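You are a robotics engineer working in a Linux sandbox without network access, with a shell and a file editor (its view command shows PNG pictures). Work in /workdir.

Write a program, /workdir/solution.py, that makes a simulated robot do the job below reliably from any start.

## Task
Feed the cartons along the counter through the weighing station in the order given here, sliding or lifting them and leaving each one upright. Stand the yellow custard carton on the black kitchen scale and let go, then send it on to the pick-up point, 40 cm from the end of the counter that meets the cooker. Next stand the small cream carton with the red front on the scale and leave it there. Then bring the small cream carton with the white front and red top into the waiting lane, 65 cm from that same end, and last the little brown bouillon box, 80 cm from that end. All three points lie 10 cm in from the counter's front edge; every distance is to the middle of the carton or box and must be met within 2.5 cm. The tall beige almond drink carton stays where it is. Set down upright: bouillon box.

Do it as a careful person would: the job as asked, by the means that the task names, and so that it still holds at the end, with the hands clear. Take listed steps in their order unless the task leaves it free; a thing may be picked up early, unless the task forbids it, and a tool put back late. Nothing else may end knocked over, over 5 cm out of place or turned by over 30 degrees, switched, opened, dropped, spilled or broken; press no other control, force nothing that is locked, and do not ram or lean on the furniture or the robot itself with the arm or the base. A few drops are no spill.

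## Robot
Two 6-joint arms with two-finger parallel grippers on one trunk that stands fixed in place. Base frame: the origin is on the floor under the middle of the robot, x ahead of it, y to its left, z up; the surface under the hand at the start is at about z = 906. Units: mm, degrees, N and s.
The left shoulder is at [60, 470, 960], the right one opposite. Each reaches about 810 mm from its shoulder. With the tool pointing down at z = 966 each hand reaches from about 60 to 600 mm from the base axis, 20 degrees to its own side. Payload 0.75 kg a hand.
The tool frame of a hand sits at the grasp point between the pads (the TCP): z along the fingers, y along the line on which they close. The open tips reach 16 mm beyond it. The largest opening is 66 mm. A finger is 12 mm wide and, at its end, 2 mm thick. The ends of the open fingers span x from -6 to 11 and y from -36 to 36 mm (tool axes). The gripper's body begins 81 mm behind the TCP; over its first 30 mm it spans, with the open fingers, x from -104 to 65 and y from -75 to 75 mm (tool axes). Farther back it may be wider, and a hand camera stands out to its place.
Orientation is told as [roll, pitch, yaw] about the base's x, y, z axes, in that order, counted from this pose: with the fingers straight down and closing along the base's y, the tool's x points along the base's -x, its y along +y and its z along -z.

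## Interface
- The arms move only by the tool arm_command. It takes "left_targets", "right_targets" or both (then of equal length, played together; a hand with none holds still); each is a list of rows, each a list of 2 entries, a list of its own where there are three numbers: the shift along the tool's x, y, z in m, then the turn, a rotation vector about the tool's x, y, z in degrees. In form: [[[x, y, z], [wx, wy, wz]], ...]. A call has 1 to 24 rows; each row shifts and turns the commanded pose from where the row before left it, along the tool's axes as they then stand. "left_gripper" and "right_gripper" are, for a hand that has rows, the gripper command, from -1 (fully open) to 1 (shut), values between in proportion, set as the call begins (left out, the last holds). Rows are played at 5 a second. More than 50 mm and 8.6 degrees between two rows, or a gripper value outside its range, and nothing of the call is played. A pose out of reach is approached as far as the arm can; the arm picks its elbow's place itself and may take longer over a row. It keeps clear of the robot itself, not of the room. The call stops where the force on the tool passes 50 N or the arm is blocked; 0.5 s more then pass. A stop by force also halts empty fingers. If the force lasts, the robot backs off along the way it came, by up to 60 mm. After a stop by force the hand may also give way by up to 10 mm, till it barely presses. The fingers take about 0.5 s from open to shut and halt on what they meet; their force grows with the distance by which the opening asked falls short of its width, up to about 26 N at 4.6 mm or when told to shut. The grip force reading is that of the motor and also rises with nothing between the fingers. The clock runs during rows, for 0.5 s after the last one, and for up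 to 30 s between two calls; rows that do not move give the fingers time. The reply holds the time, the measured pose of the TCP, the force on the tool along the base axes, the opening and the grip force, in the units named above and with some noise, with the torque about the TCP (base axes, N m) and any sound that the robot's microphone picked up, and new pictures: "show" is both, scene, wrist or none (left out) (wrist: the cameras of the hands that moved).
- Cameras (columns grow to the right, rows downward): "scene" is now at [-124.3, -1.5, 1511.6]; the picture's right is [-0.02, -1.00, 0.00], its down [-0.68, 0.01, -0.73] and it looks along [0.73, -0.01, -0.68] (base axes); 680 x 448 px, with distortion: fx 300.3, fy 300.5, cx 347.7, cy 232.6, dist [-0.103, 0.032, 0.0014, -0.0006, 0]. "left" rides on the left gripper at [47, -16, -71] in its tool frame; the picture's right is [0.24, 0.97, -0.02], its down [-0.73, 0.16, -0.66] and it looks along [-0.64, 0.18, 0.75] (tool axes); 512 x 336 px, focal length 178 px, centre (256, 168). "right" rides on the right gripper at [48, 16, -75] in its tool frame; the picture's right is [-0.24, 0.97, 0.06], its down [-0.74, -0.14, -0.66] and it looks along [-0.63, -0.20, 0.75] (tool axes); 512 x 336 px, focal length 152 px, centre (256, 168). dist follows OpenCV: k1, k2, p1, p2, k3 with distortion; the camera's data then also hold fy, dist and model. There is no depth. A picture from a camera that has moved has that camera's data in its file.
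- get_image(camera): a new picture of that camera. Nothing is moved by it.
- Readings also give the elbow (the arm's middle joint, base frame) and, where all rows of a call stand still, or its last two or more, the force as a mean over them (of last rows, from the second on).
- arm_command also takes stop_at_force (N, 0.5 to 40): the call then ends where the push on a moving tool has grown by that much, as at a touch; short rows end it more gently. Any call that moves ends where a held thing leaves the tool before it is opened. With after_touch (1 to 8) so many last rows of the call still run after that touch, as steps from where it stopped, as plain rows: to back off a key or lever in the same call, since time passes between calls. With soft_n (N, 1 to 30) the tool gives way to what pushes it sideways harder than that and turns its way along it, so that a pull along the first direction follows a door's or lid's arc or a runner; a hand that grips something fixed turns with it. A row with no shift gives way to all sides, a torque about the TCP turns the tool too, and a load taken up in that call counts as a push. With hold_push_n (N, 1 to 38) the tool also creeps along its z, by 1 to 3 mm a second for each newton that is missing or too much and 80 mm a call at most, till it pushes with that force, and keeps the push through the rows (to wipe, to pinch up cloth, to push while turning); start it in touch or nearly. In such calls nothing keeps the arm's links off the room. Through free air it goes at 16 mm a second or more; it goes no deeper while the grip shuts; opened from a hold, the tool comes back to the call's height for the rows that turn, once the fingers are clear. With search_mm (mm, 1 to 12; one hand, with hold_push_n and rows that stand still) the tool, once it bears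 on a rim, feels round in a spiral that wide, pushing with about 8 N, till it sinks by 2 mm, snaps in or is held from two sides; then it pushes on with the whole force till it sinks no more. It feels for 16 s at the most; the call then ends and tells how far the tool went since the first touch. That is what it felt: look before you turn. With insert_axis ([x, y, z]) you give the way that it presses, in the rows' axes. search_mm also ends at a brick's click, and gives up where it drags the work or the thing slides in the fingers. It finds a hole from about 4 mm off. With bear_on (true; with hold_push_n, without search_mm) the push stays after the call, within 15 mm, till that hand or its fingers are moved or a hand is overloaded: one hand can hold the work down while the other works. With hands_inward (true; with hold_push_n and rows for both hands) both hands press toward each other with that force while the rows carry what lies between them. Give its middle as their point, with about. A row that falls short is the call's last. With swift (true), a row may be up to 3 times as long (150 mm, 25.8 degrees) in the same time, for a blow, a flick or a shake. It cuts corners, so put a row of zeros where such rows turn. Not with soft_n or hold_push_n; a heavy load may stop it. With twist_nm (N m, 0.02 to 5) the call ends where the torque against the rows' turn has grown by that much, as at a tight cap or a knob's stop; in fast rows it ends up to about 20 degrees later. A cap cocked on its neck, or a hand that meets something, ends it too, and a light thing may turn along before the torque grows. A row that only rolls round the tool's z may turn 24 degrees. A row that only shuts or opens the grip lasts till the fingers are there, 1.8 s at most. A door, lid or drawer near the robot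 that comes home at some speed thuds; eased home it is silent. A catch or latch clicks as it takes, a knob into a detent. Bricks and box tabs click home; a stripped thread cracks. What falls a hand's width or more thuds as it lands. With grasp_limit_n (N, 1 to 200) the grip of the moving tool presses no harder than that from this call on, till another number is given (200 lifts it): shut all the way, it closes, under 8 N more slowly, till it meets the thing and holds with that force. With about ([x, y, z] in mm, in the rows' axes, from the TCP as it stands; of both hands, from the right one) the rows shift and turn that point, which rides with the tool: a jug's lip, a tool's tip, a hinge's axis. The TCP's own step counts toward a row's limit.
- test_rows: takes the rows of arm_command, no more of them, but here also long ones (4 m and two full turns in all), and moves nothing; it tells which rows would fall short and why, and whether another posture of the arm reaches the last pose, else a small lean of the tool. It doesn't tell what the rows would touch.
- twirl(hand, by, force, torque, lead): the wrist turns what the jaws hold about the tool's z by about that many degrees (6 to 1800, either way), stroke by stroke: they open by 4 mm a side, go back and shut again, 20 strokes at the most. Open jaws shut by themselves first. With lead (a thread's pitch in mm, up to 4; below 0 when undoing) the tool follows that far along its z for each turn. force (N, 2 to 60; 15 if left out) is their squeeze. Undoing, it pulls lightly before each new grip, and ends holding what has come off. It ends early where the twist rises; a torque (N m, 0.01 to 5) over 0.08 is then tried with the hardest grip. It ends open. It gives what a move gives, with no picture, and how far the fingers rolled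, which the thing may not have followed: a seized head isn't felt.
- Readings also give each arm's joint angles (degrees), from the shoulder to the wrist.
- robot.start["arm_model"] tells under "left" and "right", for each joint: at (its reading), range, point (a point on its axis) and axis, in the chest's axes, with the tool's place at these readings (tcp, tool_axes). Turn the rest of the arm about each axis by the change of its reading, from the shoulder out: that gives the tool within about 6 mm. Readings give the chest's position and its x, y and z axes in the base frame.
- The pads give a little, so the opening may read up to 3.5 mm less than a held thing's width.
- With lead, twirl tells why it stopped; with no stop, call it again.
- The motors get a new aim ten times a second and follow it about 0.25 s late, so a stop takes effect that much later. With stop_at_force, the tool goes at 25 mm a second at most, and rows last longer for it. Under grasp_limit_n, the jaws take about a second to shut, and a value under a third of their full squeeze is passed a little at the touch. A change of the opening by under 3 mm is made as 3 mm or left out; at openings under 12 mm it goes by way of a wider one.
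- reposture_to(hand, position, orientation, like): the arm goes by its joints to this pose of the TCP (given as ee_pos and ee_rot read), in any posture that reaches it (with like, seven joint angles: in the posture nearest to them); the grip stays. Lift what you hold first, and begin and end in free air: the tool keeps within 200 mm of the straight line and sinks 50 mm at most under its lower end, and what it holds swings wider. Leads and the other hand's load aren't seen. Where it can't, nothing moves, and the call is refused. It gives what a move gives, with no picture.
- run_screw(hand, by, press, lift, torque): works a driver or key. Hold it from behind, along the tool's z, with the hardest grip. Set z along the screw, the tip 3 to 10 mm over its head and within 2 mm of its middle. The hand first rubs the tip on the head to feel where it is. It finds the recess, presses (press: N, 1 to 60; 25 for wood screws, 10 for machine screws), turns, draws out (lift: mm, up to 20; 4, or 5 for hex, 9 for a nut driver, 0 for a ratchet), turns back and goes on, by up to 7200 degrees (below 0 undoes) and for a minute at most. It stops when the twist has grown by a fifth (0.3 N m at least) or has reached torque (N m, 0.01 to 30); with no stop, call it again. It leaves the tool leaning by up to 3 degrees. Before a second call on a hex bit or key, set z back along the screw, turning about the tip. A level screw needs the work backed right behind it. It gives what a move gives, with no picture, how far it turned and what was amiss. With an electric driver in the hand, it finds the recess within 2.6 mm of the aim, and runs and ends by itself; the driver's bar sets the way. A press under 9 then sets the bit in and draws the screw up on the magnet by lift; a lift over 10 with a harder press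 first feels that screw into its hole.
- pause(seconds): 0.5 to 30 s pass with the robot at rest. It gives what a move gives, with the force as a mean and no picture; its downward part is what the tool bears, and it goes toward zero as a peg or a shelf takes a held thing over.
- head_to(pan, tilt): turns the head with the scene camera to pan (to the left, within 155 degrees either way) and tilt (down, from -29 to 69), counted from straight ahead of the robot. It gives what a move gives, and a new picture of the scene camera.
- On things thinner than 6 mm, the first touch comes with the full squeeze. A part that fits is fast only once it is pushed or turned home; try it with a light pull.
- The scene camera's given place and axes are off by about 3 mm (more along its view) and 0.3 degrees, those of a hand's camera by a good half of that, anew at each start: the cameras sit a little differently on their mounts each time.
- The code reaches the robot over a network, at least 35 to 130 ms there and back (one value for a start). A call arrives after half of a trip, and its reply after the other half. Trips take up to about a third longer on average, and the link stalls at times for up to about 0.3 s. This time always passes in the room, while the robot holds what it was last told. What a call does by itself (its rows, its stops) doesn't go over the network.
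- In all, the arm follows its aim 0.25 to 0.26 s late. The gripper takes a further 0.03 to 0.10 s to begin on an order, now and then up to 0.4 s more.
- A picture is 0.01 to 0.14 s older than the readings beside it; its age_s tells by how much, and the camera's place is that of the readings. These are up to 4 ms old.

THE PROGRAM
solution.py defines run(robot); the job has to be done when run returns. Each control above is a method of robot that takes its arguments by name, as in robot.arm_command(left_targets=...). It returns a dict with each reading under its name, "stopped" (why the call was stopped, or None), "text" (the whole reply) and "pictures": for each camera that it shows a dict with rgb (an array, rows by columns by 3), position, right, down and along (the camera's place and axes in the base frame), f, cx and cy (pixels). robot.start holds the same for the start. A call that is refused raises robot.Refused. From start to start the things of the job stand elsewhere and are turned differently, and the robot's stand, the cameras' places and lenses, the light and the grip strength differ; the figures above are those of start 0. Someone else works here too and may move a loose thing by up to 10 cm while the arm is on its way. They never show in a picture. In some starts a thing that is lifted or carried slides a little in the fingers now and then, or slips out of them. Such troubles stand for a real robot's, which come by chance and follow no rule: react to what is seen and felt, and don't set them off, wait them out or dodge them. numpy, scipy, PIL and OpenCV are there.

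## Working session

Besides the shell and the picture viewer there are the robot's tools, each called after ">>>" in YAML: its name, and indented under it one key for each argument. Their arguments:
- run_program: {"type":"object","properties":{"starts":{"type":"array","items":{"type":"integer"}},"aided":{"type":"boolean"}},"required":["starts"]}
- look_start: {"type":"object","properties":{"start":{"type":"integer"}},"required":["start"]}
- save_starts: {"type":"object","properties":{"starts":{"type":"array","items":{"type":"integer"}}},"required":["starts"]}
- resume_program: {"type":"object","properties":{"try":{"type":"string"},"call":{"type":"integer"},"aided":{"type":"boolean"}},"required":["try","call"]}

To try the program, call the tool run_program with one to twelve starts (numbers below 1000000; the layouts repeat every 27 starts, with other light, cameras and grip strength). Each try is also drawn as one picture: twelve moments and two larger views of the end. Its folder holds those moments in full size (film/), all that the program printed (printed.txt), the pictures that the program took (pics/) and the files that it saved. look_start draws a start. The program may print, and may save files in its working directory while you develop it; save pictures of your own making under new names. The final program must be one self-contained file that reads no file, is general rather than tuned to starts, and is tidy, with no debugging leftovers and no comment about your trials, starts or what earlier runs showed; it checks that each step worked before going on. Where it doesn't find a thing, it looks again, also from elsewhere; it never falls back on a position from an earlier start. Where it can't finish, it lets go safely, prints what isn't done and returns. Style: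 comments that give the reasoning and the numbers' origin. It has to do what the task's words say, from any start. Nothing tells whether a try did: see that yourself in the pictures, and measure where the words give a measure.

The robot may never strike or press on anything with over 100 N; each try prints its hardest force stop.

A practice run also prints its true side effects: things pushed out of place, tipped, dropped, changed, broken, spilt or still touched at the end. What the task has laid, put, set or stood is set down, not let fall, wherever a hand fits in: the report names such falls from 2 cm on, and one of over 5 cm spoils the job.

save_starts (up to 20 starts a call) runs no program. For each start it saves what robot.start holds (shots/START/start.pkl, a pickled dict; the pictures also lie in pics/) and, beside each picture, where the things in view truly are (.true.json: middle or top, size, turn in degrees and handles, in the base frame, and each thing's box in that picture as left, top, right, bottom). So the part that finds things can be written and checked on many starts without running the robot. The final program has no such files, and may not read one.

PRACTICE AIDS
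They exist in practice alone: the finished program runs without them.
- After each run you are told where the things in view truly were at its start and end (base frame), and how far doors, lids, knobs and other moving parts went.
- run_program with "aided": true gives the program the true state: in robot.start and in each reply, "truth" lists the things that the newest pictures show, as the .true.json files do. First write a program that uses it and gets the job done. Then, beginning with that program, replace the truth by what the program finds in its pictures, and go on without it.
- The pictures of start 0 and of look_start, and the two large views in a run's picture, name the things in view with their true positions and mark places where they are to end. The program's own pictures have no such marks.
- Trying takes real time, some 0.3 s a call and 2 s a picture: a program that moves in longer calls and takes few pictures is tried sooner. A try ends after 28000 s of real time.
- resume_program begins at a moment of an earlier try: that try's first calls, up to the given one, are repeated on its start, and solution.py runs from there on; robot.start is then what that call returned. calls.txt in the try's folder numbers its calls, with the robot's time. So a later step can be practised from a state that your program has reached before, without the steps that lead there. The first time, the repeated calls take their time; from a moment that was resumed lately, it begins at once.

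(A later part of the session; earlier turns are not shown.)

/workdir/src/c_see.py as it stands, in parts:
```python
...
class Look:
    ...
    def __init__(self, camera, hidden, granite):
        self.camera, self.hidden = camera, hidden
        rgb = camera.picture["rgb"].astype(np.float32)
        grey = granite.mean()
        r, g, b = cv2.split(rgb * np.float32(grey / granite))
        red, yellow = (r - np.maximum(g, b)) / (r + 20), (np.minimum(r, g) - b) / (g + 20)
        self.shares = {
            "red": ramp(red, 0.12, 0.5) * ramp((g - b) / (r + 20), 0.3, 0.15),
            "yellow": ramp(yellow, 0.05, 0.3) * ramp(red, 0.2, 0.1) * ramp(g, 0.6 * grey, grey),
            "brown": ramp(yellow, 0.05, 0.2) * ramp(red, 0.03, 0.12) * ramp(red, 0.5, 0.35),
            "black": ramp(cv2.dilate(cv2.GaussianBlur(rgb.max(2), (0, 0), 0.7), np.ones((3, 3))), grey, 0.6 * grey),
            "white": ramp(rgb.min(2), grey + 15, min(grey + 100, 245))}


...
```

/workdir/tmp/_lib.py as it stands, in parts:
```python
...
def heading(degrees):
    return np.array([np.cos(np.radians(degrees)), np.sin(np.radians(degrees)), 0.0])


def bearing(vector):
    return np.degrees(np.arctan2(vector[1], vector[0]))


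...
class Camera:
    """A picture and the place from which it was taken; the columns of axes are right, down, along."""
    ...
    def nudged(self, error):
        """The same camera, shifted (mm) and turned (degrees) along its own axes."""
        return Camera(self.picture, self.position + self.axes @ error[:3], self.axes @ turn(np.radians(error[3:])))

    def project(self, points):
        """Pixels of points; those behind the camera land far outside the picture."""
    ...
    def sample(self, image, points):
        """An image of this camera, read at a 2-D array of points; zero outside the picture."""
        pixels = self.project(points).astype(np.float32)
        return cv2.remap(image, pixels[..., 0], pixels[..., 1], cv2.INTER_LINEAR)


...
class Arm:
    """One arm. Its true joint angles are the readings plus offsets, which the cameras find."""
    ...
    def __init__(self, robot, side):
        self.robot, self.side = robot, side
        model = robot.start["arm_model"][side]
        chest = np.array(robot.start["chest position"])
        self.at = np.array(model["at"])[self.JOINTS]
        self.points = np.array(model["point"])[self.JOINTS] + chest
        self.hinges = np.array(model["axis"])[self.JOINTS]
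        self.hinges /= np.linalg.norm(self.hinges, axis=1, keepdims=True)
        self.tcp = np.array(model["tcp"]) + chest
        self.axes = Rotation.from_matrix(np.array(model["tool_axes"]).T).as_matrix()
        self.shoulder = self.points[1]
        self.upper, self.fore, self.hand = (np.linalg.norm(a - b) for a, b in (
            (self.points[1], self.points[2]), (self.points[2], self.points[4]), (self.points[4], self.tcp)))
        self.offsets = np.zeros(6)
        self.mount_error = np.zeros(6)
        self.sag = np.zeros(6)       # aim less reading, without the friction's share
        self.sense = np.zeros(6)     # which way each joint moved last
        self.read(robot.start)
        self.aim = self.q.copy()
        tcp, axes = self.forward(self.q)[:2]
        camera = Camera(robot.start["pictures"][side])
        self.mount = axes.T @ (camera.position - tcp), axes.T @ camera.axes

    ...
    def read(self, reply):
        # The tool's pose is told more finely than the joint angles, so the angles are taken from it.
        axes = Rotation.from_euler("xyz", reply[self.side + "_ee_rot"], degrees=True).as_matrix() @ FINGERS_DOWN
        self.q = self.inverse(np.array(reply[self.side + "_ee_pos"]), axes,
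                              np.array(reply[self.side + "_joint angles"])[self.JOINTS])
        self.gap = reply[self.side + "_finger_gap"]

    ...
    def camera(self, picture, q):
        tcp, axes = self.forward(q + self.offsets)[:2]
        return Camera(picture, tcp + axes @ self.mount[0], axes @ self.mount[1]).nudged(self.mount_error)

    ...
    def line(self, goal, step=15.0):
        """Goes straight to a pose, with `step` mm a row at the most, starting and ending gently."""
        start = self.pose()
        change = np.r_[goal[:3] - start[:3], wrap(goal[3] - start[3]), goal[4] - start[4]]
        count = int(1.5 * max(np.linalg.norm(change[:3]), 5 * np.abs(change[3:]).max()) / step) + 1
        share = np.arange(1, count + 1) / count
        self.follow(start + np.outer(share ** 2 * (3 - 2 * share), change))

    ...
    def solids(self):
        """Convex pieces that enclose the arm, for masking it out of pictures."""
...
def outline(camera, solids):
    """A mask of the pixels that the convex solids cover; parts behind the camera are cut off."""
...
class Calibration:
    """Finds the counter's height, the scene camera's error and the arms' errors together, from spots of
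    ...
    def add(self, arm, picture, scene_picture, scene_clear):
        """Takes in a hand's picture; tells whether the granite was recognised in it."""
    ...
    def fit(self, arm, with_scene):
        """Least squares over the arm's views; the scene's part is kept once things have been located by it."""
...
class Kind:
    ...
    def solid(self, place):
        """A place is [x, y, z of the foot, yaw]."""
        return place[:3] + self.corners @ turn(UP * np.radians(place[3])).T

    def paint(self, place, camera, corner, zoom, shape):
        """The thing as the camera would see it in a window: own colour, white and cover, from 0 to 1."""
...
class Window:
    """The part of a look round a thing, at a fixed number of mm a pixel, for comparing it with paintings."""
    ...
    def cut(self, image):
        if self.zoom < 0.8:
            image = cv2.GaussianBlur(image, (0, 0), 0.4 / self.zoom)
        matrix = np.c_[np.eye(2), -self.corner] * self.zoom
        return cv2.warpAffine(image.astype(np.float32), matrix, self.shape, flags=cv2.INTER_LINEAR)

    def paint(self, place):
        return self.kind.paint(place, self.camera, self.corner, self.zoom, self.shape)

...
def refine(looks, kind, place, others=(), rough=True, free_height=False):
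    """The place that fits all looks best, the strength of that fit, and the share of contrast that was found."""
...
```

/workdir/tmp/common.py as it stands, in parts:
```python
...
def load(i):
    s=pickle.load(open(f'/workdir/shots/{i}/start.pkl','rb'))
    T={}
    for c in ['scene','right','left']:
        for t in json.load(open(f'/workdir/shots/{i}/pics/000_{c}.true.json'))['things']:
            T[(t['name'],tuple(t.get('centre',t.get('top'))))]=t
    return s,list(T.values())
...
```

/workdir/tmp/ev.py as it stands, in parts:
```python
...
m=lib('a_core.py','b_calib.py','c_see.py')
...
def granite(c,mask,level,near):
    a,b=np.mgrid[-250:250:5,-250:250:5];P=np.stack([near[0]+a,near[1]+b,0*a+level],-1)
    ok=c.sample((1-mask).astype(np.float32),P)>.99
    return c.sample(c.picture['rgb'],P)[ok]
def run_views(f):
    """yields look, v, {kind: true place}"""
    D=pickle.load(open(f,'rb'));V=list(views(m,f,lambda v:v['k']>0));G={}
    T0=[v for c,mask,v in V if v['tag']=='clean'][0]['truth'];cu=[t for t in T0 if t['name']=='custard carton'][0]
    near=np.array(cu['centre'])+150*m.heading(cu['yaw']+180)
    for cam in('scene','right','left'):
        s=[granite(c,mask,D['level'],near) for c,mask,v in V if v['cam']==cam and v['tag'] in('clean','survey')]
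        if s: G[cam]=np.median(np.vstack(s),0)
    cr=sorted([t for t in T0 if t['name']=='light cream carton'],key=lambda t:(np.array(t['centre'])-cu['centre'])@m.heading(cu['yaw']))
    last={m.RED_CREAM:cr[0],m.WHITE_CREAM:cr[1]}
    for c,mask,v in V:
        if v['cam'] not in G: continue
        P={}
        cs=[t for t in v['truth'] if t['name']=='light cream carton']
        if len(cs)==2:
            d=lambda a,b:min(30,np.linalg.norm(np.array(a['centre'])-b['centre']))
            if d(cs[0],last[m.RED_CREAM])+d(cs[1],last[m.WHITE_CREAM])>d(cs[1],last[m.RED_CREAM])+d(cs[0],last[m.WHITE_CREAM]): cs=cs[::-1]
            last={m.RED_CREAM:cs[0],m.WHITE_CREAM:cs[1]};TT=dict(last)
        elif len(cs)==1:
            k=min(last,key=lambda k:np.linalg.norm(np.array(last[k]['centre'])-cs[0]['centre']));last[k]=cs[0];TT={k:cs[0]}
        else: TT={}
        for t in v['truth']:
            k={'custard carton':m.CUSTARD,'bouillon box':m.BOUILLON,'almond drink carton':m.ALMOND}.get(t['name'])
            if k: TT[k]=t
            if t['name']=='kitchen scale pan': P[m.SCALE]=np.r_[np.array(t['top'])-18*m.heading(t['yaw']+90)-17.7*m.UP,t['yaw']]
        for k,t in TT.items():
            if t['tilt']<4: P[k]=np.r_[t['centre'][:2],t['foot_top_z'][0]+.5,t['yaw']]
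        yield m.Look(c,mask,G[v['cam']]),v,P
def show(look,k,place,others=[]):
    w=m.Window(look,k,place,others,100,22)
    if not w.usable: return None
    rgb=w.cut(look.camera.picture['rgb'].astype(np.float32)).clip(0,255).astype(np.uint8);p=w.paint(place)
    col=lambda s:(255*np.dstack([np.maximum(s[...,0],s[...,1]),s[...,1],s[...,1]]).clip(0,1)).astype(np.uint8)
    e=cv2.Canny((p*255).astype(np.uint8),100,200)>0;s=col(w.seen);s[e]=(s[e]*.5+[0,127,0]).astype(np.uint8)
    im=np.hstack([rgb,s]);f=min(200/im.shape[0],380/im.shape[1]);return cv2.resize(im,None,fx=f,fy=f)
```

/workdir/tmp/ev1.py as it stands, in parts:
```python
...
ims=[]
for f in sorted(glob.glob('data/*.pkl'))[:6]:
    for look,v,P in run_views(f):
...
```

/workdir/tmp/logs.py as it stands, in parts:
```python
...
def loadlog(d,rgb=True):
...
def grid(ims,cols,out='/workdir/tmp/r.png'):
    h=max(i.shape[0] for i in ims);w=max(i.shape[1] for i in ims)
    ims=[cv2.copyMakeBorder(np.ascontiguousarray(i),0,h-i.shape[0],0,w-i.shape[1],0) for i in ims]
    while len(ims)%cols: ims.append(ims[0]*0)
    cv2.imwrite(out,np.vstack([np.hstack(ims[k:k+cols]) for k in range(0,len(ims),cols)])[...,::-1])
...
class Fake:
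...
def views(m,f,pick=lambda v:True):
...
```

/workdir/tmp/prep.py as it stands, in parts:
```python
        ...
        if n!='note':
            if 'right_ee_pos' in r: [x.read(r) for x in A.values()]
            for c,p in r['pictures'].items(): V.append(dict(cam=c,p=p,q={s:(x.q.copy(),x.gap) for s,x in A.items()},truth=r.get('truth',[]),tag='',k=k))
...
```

View /workdir/tmp/r.png

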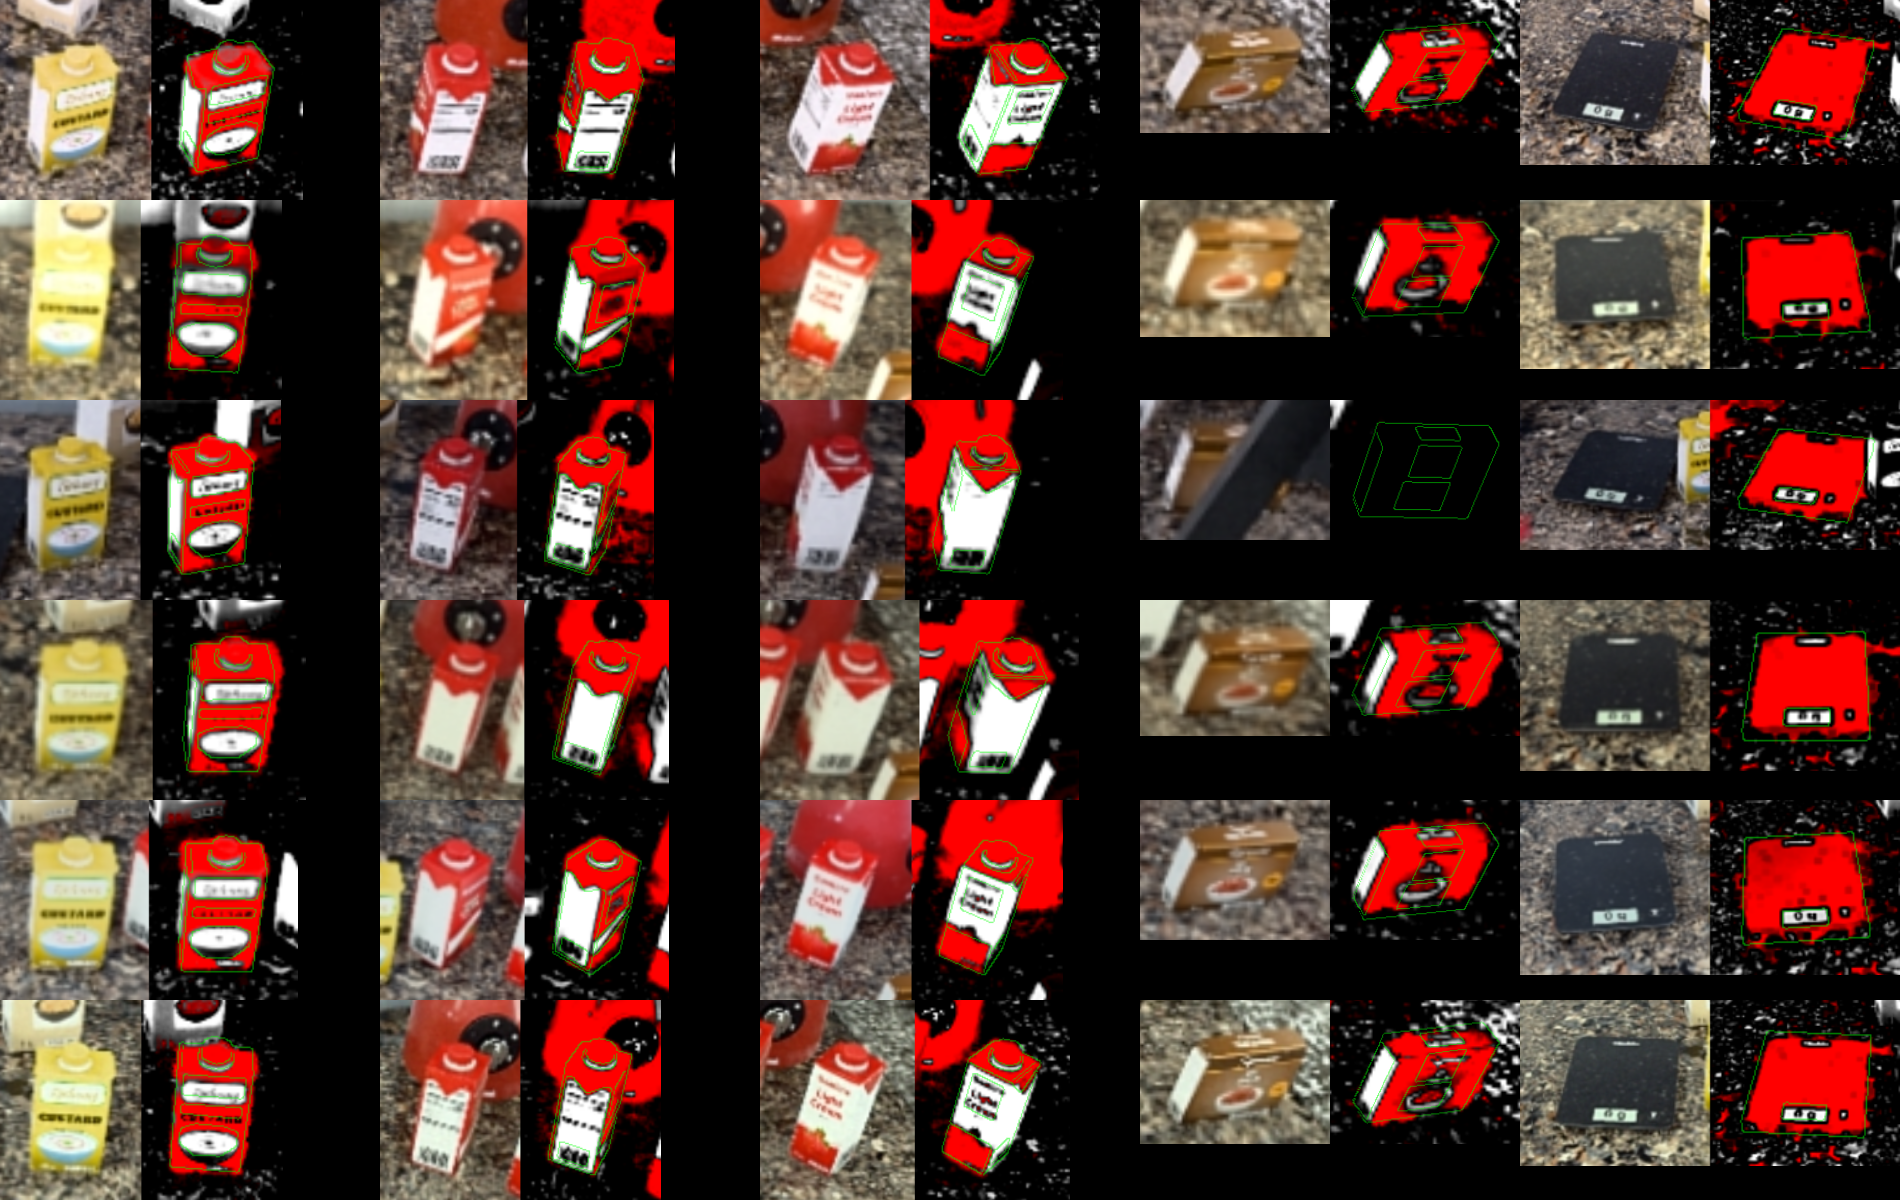

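```bash
cd /workdir && cat > tmp/ev2.py <<'E'
from ev import *
import collections
R=collections.defaultdict(list);rng=np.random.default_rng(0);t0=time.time();n=0;bad=[]
for f in sorted(glob.glob('data/*.pkl')):
    for look,v,P in run_views(f):
        if v['tag'] not in('clean','look','near','at','survey'): continue
        for k,p in P.items():
            if v['tag'] in('look','near','at') and np.hypot(*(p[:2]-v['info']['centre'][:2]))>25: continue
            if v['tag'] in('look','near','at') and k is m.SCALE: continue
            others=[kk.solid(pp) for kk,pp in P.items() if kk is not k and kk is not m.SCALE]
            w=m.Window(look,k,p,others,50,10)
            if not w.usable or (w.paint(p)[...,2]*w.clear[...,0]).sum()<(600 if k is not m.BOUILLON else 300): continue
            q,s,sh=m.refine([look],k,p+rng.normal(size=4)*[4,4,0,6],others,free_height=v['tag'] in('near','at'));n+=1
            b=m.bearing(p[:3]-look.camera.position);e=q-p
            e=[e[:3]@m.heading(b),e[:3]@m.heading(b+90),e[2],e[3],s,100*sh];R[k.name[:9],v['tag']].append(e)
            if np.hypot(*e[:2])>6 and v['tag']!='survey' and k not in(m.SCALE,m.ALMOND): im=show(look,k,q,others);cv2.putText(im,f"{v['run'][4:]} {v['tag']} {e[0]:.0f} {e[1]:.0f} {e[2]:.0f} {e[3]:.0f}",(2,12),0,.45,(0,255,255));bad.append(im)
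for k in sorted(R):
    x=np.array(R[k]);print(k,len(x),'mean',x.mean(0),'sd',x.std(0)[:4],'max',abs(x).max(0)[:4],'min',x.min(0)[4:])
print((time.time()-t0)/n)
if bad: grid(bad[:25],5)
E
python3 tmp/ev2.py
```

```text
('almond dr', 'survey') 3 mean [ 3.5  2.1  0.   2.8 13.7 46.4] sd [2.9 0.7 0.  0.5] max [7.6 3.1 0.  3.4] min [10.2 33.7]
('bouillon ', 'clean') 6 mean [ 3.   0.4  0.  -0.2 23.5 54.9] sd [4.7 4.  0.  1.1] max [8.9 6.7 0.  2.2] min [22.7 52.1]
('bouillon ', 'look') 8 mean [ 0.5 -1.9  0.  -0.9 16.7 49.7] sd [4.3 5.6 0.  1.2] max [10.   8.2  0.   3. ] min [ 8.9 26.2]
('bouillon ', 'near') 4 mean [  4.8  -2.7 -12.3  -0.5  18.2  53.9] sd [7.3 5.3 7.4 1. ] max [14.3  8.5 20.2  2.2] min [14. 42.]
('bouillon ', 'survey') 12 mean [ 3.9  2.1  0.   0.2 18.5 42.5] sd [5.5 6.3 0.  3.7] max [16.1 11.8  0.   7.8] min [10.1 28.7]
('custard c', 'at') 14 mean [-1.   0.2 -1.4  0.3 27.8 65.5] sd [4.4 1.8 2.1 4.8] max [ 8.1  3.6  4.8 12.4] min [15.9 33.4]
('custard c', 'clean') 7 mean [-1.3  0.1  0.  -1.2 31.  70.2] sd [4.3 2.4 0.  1.7] max [8.1 5.1 0.  4.5] min [22.4 51.1]
('custard c', 'look') 22 mean [-2.4 -0.7  0.   0.2 30.3 64.2] sd [4.9 2.4 0.  2.6] max [9.  4.4 0.  5.5] min [18.8 40.7]
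('custard c', 'near') 14 mean [-1.5 -0.1 -0.9  0.4 31.8 70.8] sd [4.1 2.  2.6 1.5] max [9.  4.1 5.  3.6] min [25.3 50.1]
('custard c', 'survey') 27 mean [-1.  -0.6  0.   1.3 29.1 64.9] sd [4.6 3.  0.  2.5] max [9.2 5.6 0.  7.3] min [16.7 47.4]
('red-front', 'at') 4 mean [ 2.7  0.6 -2.5  1.7 26.1 67.4] sd [3.5 2.  0.9 3.1] max [6.6 3.8 3.2 6.1] min [21.9 63.1]
('red-front', 'clean') 7 mean [ 1.9  1.1  0.   0.8 23.  58.9] sd [3.5 2.5 0.  2.2] max [6.4 4.7 0.  3.6] min [20.5 52.8]
('red-front', 'look') 8 mean [-1.3 -1.4  0.  -1.3 30.  70.9] sd [4.7 2.4 0.  1.5] max [7.6 4.4 0.  2.7] min [25.3 59. ]
('red-front', 'near') 4 mean [-1.1 -1.2 -0.3 -2.7 27.8 69.6] sd [4.3 2.2 1.3 1.2] max [5.5 4.8 2.  4.2] min [22.5 63.1]
('red-front', 'survey') 18 mean [ 0.6 -0.3  0.  -0.3 25.6 65.6] sd [3.6 2.5 0.  2. ] max [7.  6.  0.  4.4] min [20.4 56.2]
('scale', 'clean') 7 mean [ 2.5 -3.8  0.  -1.7 18.5 54.9] sd [5.5 2.9 0.  2.5] max [11.8  8.7  0.   5.4] min [16.2 48.1]
('scale', 'survey') 29 mean [-1.4 -0.9  0.  -1.3 19.7 62.5] sd [6.  5.2 0.  4.9] max [16.6 12.2  0.  22.6] min [ 7.6 22.9]
('white-fro', 'at') 4 mean [ 0.8 -2.  -0.7 -0.8 26.  72.3] sd [5.2 3.1 0.9 5.1] max [6.3 6.3 2.2 6.9] min [24.3 70.5]
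('white-fro', 'clean') 7 mean [ 2.7  0.9  0.  -0.2 25.5 66.6] sd [4.3 3.1 0.  0.5] max [7.9 5.3 0.  1.2] min [22.3 60.7]
('white-fro', 'look') 8 mean [ 0.6 -1.   0.   1.9 30.  75.7] sd [3.6 2.2 0.  1.3] max [6.5 4.  0.  4.7] min [27.7 69.3]
('white-fro', 'near') 4 mean [ 0.3 -1.7 -0.  -1.  28.3 74. ] sd [5.7 2.9 1.3 3.8] max [6.6 6.3 1.9 6.1] min [26.6 69.2]
('white-fro', 'survey') 18 mean [ 1.6  0.2  0.   0.2 29.7 69.9] sd [4.  3.4 0.  1.1] max [8.5 5.6 0.  2.4] min [17.2 53.5]
0.03854993454953457
```

View /workdir/tmp/r.png

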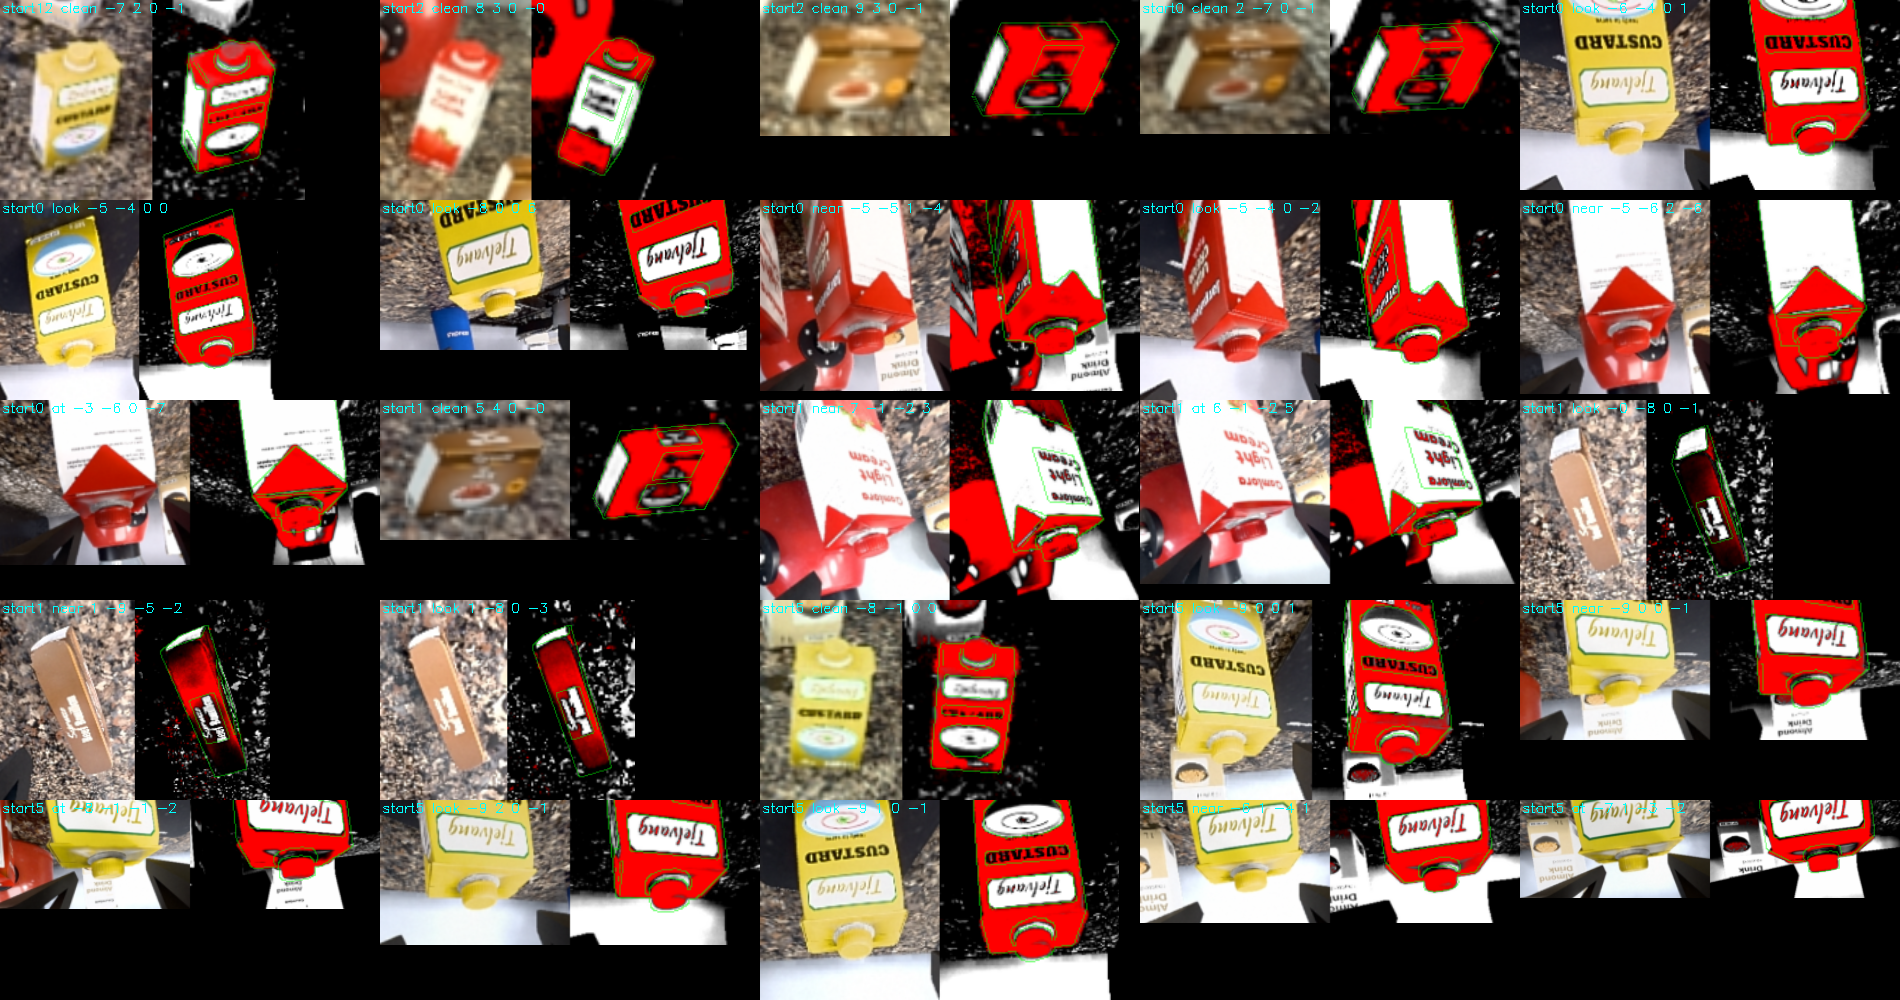

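```bash
cd /workdir && cat > tmp/tips.py <<'E'
from ev import *
ims=[]
for d in sorted(glob.glob('runs/00[89]_*')):
    L=loadlog(d);f=Fake(L);A={s:m.Arm(f,s) for s in('left','right')};cal=m.Calibration();pics=[]
    for k,(n,kw,r) in enumerate(L):
        if n!='note':
            if 'right_ee_pos' in r: [x.read(r) for x in A.values()]
            last=r;continue
        if kw=='clean':
            scene=last['pictures']['scene'];clear=1-m.outline(m.Camera(scene),A['right'].solids()+A['left'].solids()).astype(np.float32)
        if kw=='survey':
            if cal.add(A[r],last['pictures'][r],scene,clear): cal.fit(A[r],r=='right')
            pics.append(last['pictures'][r])
    a=A['right'];print(d,'f',pics[0]['f'],'mount',a.mount[0],a.mount_error,'scene',cal.scene_error)
    im=np.max([p['rgb'] for p in pics],0)
    for tag,err in(('raw',np.zeros(6)),('cal',a.mount_error)):
        c=m.Camera(pics[0],a.mount[0],a.mount[1]).nudged(err)
        row=[]
        for s in(-1,1):
            P=np.array([[6,s*33,16],[-6,s*33,16],[6,s*35,16]],float);px=c.project(P);o=m.Camera(pics[0],a.mount[0],a.mount[1]).project(P[0]).round()-[20,12]
            w=cv2.warpAffine(im,np.c_[np.eye(2),-o]*5,(200,200),flags=cv2.INTER_CUBIC);w=(255*(w/255.)**.6).astype(np.uint8)
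            for p in px: cv2.circle(w,tuple(((p-o)*5).round().astype(int)),2,(0,255,0),-1)
            cv2.putText(w,d[9:]+tag,(2,12),0,.45,(0,255,255));ims.append(w)
grid(ims,8)
E
python3 tmp/tips.py
```

```text
runs/008_start12 f 168.9 mount [ 44.2  13.5 -68.5] [ 0.   2.6 -1.4 -0.2 -0.  -0. ] scene [ 0.8  2.  -0.6 -0.3  0.   0.1]
runs/008_start2 f 168.8 mount [ 54.7  12.6 -70.6] [ 0.9  1.9  1.7 -0.1  0.1  0.1] scene [-1.7 -1.7  3.3  0.2 -0.2 -0. ]
runs/008_start8 f 158.0 mount [ 53.2  15.2 -70.3] [-0.2  0.5 -1.2 -0.1 -0.  -0. ] scene [-1.4 -0.7 -1.8 -0.2  0.  -0.1]
runs/009_start0 f 151.6 mount [ 49.8  15.9 -74.2] [-0.1  2.4 -3.5 -0.1 -0.1 -0.1] scene [ 0.7  0.1  2.8 -0.   0.   0.1]
runs/009_start1 f 186.0 mount [ 55.5  15.6 -71.9] [ 0.7  1.6 -1.3 -0.1 -0.  -0. ] scene [ 0.4 -0.8  1.   0.1 -0.1  0.2]
runs/009_start5 f 186.2 mount [ 46.5  18.6 -69.3] [ 1.   1.8  3.2 -0.1 -0.1 -0.1] scene [ 0.6  4.3 -6.  -0.4  0.2  0.3]
runs/009_start6 f 154.5 mount [ 52.9  15.3 -73.1] [-0.6  1.6  0.6 -0.  -0.   0. ] scene [ 0.8 -1.1  4.5  0.2  0.1  0.1]
```

View /workdir/tmp/r.png

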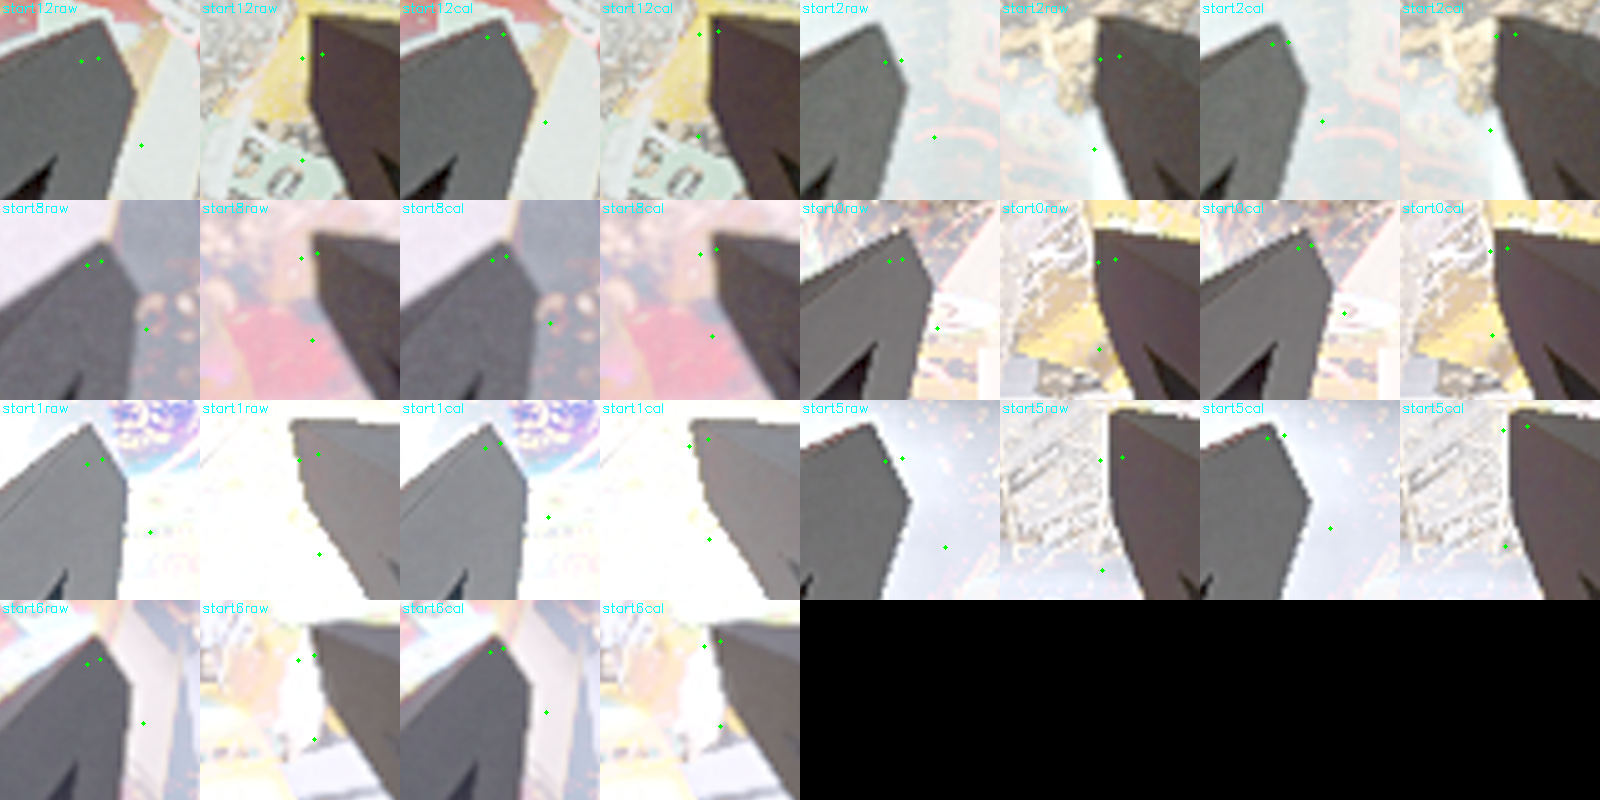

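```bash
cd /workdir && cat > tmp/ev3.py <<'E'
from ev import *
import collections
# feature percentiles per label, per run/camera
for f in sorted(glob.glob('data/*.pkl')):
    S=collections.defaultdict(list);G={}
    V=list(views(m,f,lambda v:v['k']>0));D=pickle.load(open(f,'rb'))
    T0=[v for c,mask,v in V if v['tag']=='clean'][0]['truth'];cu=[t for t in T0 if t['name']=='custard carton'][0]
    near=np.array(cu['centre'])+150*m.heading(cu['yaw']+180)
    for cam in('scene','right'):
        s=np.vstack([granite(c,mask,D['level'],near) for c,mask,v in V if v['cam']==cam and v['tag'] in('clean','survey')]);G[cam]=np.median(s,0)
    print(f[5:],G)
    for look,v,P in run_views(f):
        if m.BOUILLON not in P or not(v['tag']=='clean' or (v['tag'] in('look','near') and v['info']['name']=='bouillon box')): continue
        k=m.BOUILLON;p,_,_=m.refine([look],k,P[k]);w=m.Window(look,k,p,[],100,22)
        if not w.usable: continue
        rgb=w.cut(look.camera.picture['rgb'].astype(np.float32));pt=w.paint(p);g=G[v['cam']]
        ins=cv2.erode((pt[...,0]>.95).astype(np.uint8),np.ones((5,5)))*w.clear[...,0]>.9;out=(1-cv2.dilate((pt[...,2]>.05).astype(np.uint8),np.ones((7,7))))*w.clear[...,0]>.9
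        if not ins.any(): continue
        r,gg,b=cv2.split(rgb*np.float32(g.mean()/g));red=100*(r-gg)/(r+20);ye=100*(gg-b)/(gg+20)
        pc=lambda x:np.percentile(x,[10,50,90]).round().astype(int)
        print('   ',v['cam'],'in',np.median(rgb[ins],0),pc(red[ins]),pc(ye[ins]),'out',np.median(rgb[out],0),pc(red[out]),pc(ye[out]))
E
python3 tmp/ev3.py
```

```text
008_start12.pkl {'scene': array([119., 105.,  96.]), 'right': array([106.,  97.,  82.])}
    scene in [124.2  87.1  41.8] [11 18 21] [19 38 54] out [118.2 103.8  95.3] [-6  0  6] [-7  0  6]
008_start2.pkl {'scene': array([146., 131., 103.]), 'right': array([143., 126., 105.])}
    scene in [169.5 120.2  59.1] [11 18 23] [16 32 47] out [129.  114.5  87.5] [-2  1  3] [-2  2  7]
008_start8.pkl {'scene': array([91., 81., 78.]), 'right': array([141., 118., 114.])}
009_start0.pkl {'scene': array([102.,  93.,  75.]), 'right': array([128., 110.,  95.])}
    scene in [120.2  79.2  33.9] [14 23 28] [16 35 54] out [104.3  94.5  76.5] [-9  1  5] [-10  -1   5]
    right in [185.1 127.8  85.2] [13 16 19] [12 18 25] out [125.2 108.5  97.2] [-6 -1  5] [-9 -4  2]
    right in [139.9  94.9  58.1] [13 18 23] [13 25 38] out [107.2  92.3  82.4] [-6  0  7] [-9 -3  5]
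    right in [184.3 124.4  77.7] [13 18 21] [15 21 28] out [105.5  92.3  84.1] [-6 -2  5] [-10  -5   3]
009_start1.pkl {'scene': array([111., 104.,  98.]), 'right': array([177., 153., 140.])}
    scene in [126.5  87.3  51.1] [13 21 26] [16 30 46] out [104.4  95.2  88.8] [-1  2  7] [-2  1  3]
    right in [222.9 172.9 141.3] [ 4  9 11] [ 4  8 12] out [155.  138.9 131.1] [-9 -4  2] [-7 -2  2]
    right in [177.2 134.4 104.2] [ 7 11 16] [ 4 13 22] out [143.4 128.4 121.1] [-8 -3  3] [-7 -2  2]
    right in [229.5 167.5 124.8] [ 8 12 15] [ 9 14 18] out [150.7 137.1 131.1] [-11  -5   2] [-9 -4  1]
009_start5.pkl {'scene': array([122., 117.,  98.]), 'right': array([131., 119., 103.])}
    scene in [133.2  97.9  56.5] [12 19 24] [13 25 39] out [125.3 121.5 102.5] [-7  0  3] [-8 -1  4]
    right in [171.4 133.5 103.3] [10 12 14] [ 4  7 13] out [134.7 123.8 114.2] [-5 -1  2] [-12  -6   0]
    right in [145.7 112.8  87.3] [-7 11 17] [-13   6  20] out [131.1 119.4 109.2] [-4  0  4] [-11  -4   1]
    right in [184.4 139.8 103. ] [ 9 13 16] [ 4  9 17] out [113.5 104.3  96.8] [-6 -1  5] [-12  -6   2]
009_start6.pkl {'scene': array([87.5, 72. , 59. ]), 'right': array([132., 116., 111.])}
    scene in [121.7  76.1  28.4] [13 19 25] [21 43 65] out [78.2 58.5 48.4] [-1  5 15] [-7 -1  9]
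    right in [188.2 139.7 102.1] [11 14 17] [16 21 29] out [120.8 105.8 103.6] [-3  0  6] [-6 -2  3]
    right in [163.  117.8  79.6] [12 15 18] [17 24 33] out [113.3  98.5  96.1] [-3  1  8] [-7 -1  6]
    right in [184.6 133.6  90.8] [12 15 19] [18 25 32] out [116.1 101.9 100.5] [-4  0  5] [-8 -2  2]
```

```bash
cd /workdir && sed -i 's/"brown": ramp(yellow, 0.05, 0.2) \* ramp(red, 0.03, 0.12) \* ramp(red, 0.5, 0.35),/"brown": ramp(red + yellow, 0.05, 0.22) * ramp(red, 0.02, 0.08) * ramp(red, 0.45, 0.3),/' src/c_see.py && cat > tmp/ev4.py <<'E'
from ev import *
import collections
# mean textures at the fitted poses
acc=collections.defaultdict(lambda:[0,0])
for f in sorted(glob.glob('data/*.pkl')):
    for look,v,P in run_views(f):
        if v['tag'] not in('clean','look','near','survey'): continue
        c=look.camera
        for k,p in P.items():
            others=[kk.solid(pp) for kk,pp in P.items() if kk is not k and kk is not m.SCALE]
            w=m.Window(look,k,p,others,50,10)
            if not w.usable or (w.paint(p)[...,2]*w.clear[...,0]).sum()<300: continue
            if k is m.SCALE and v['k']>25: continue
            q,s,sh=m.refine([look],k,p,others,rough=False,free_height=k is not m.SCALE and k is not m.BOUILLON and v['cam']=='right')
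            if k is m.SCALE: q=p
            d=np.linalg.norm(q[:3]-c.position);hid=look.hidden|m.outline(c,[o for o in others if np.linalg.norm(o.mean(0)-c.position)<d])
            for j in range(5):
                if k is m.SCALE:
                    if j<4: continue
                    a,b=np.meshgrid(np.arange(-110,110,1),np.arange(155,-155,-1))
                elif j==4: a,b=np.meshgrid(np.arange(-55,55,.5),np.arange(77.5,-77.5,-.5))
                else: a,b=np.meshgrid(np.arange(-55,55,.5),np.arange(145,-10,-.5))
                if k is m.ALMOND: a,b=a*1.5,b*1.5
                h=121 if k.capped else k.height
                if j<4: n,e=m.heading(q[3]+90*j),m.heading(q[3]+90*j+90);X=q[:3]+n*k.half[j%2]+a[...,None]*e+b[...,None]*m.UP;ctr=q[:3]+n*k.half[j%2]+h/2*m.UP
                else: n=m.UP;X=q[:3]+a[...,None]*m.heading(q[3])+b[...,None]*m.heading(q[3]+90)+h*m.UP;ctr=q[:3]+h*m.UP
                dd=c.position-ctr;cs=dd@n/np.linalg.norm(dd)
                if cs<.45: continue
                wt=c.sample((1-hid).astype(np.float32),X)*(cs**2/np.linalg.norm(dd))**2
                A=acc[k.name[:5],j%2 if j<4 else 2];A[0]=A[0]+c.sample(c.picture['rgb'],X)*wt[...,None];A[1]=A[1]+wt
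ims=[]
for key in sorted(acc):
    A=acc[key];im=(A[0]/(A[1][...,None]+1e-12)).astype(np.uint8)
    for z in range(0,310,20): cv2.line(im,(0,z+10 if key[1]<2 else z+15),(8,z+10 if key[1]<2 else z+15),(0,255,0))
    for x in range(10,220,20): cv2.line(im,(x,309),(x,301),(0,255,0))
    cv2.putText(im,str(key),(5,12),0,.45,(0,255,0),1);ims.append(im)
grid(ims,8)
sys.path.insert(0,'tmp');from common import load
for i in range(30):
    s,T=load(i);g=lambda n:[t for t in T if t['name']==n]
    if g('kitchen scale'): a,b=g('kitchen scale')[0],g('kitchen scale pan')[0];d=np.array(b['top'])-a['centre'];print(d@m.heading(b['yaw']),d@m.heading(b['yaw']+90),a['foot_top_z'],b['top'][2])
E
python3 tmp/ev4.py
```

```text
0.5245796797980375 18.103171439268397 [914.0, 932.0] 932.0
0.6281909406450195 17.989034886343724 [910.0, 928.0] 928.0
0.2580524771344299 18.02590937842096 [904.0, 922.0] 922.0
0.29887137105827155 17.260089104739922 [915.0, 933.0] 933.0
-0.04885763511472385 17.804426779076348 [912.0, 930.0] 930.0
0.7839902736313138 18.231438759759236 [917.0, 935.0] 935.0
-0.17017996821555226 18.43830357647954 [911.0, 929.0] 929.0
0.5245796797980375 18.103171439268397 [914.0, 932.0] 932.0
```

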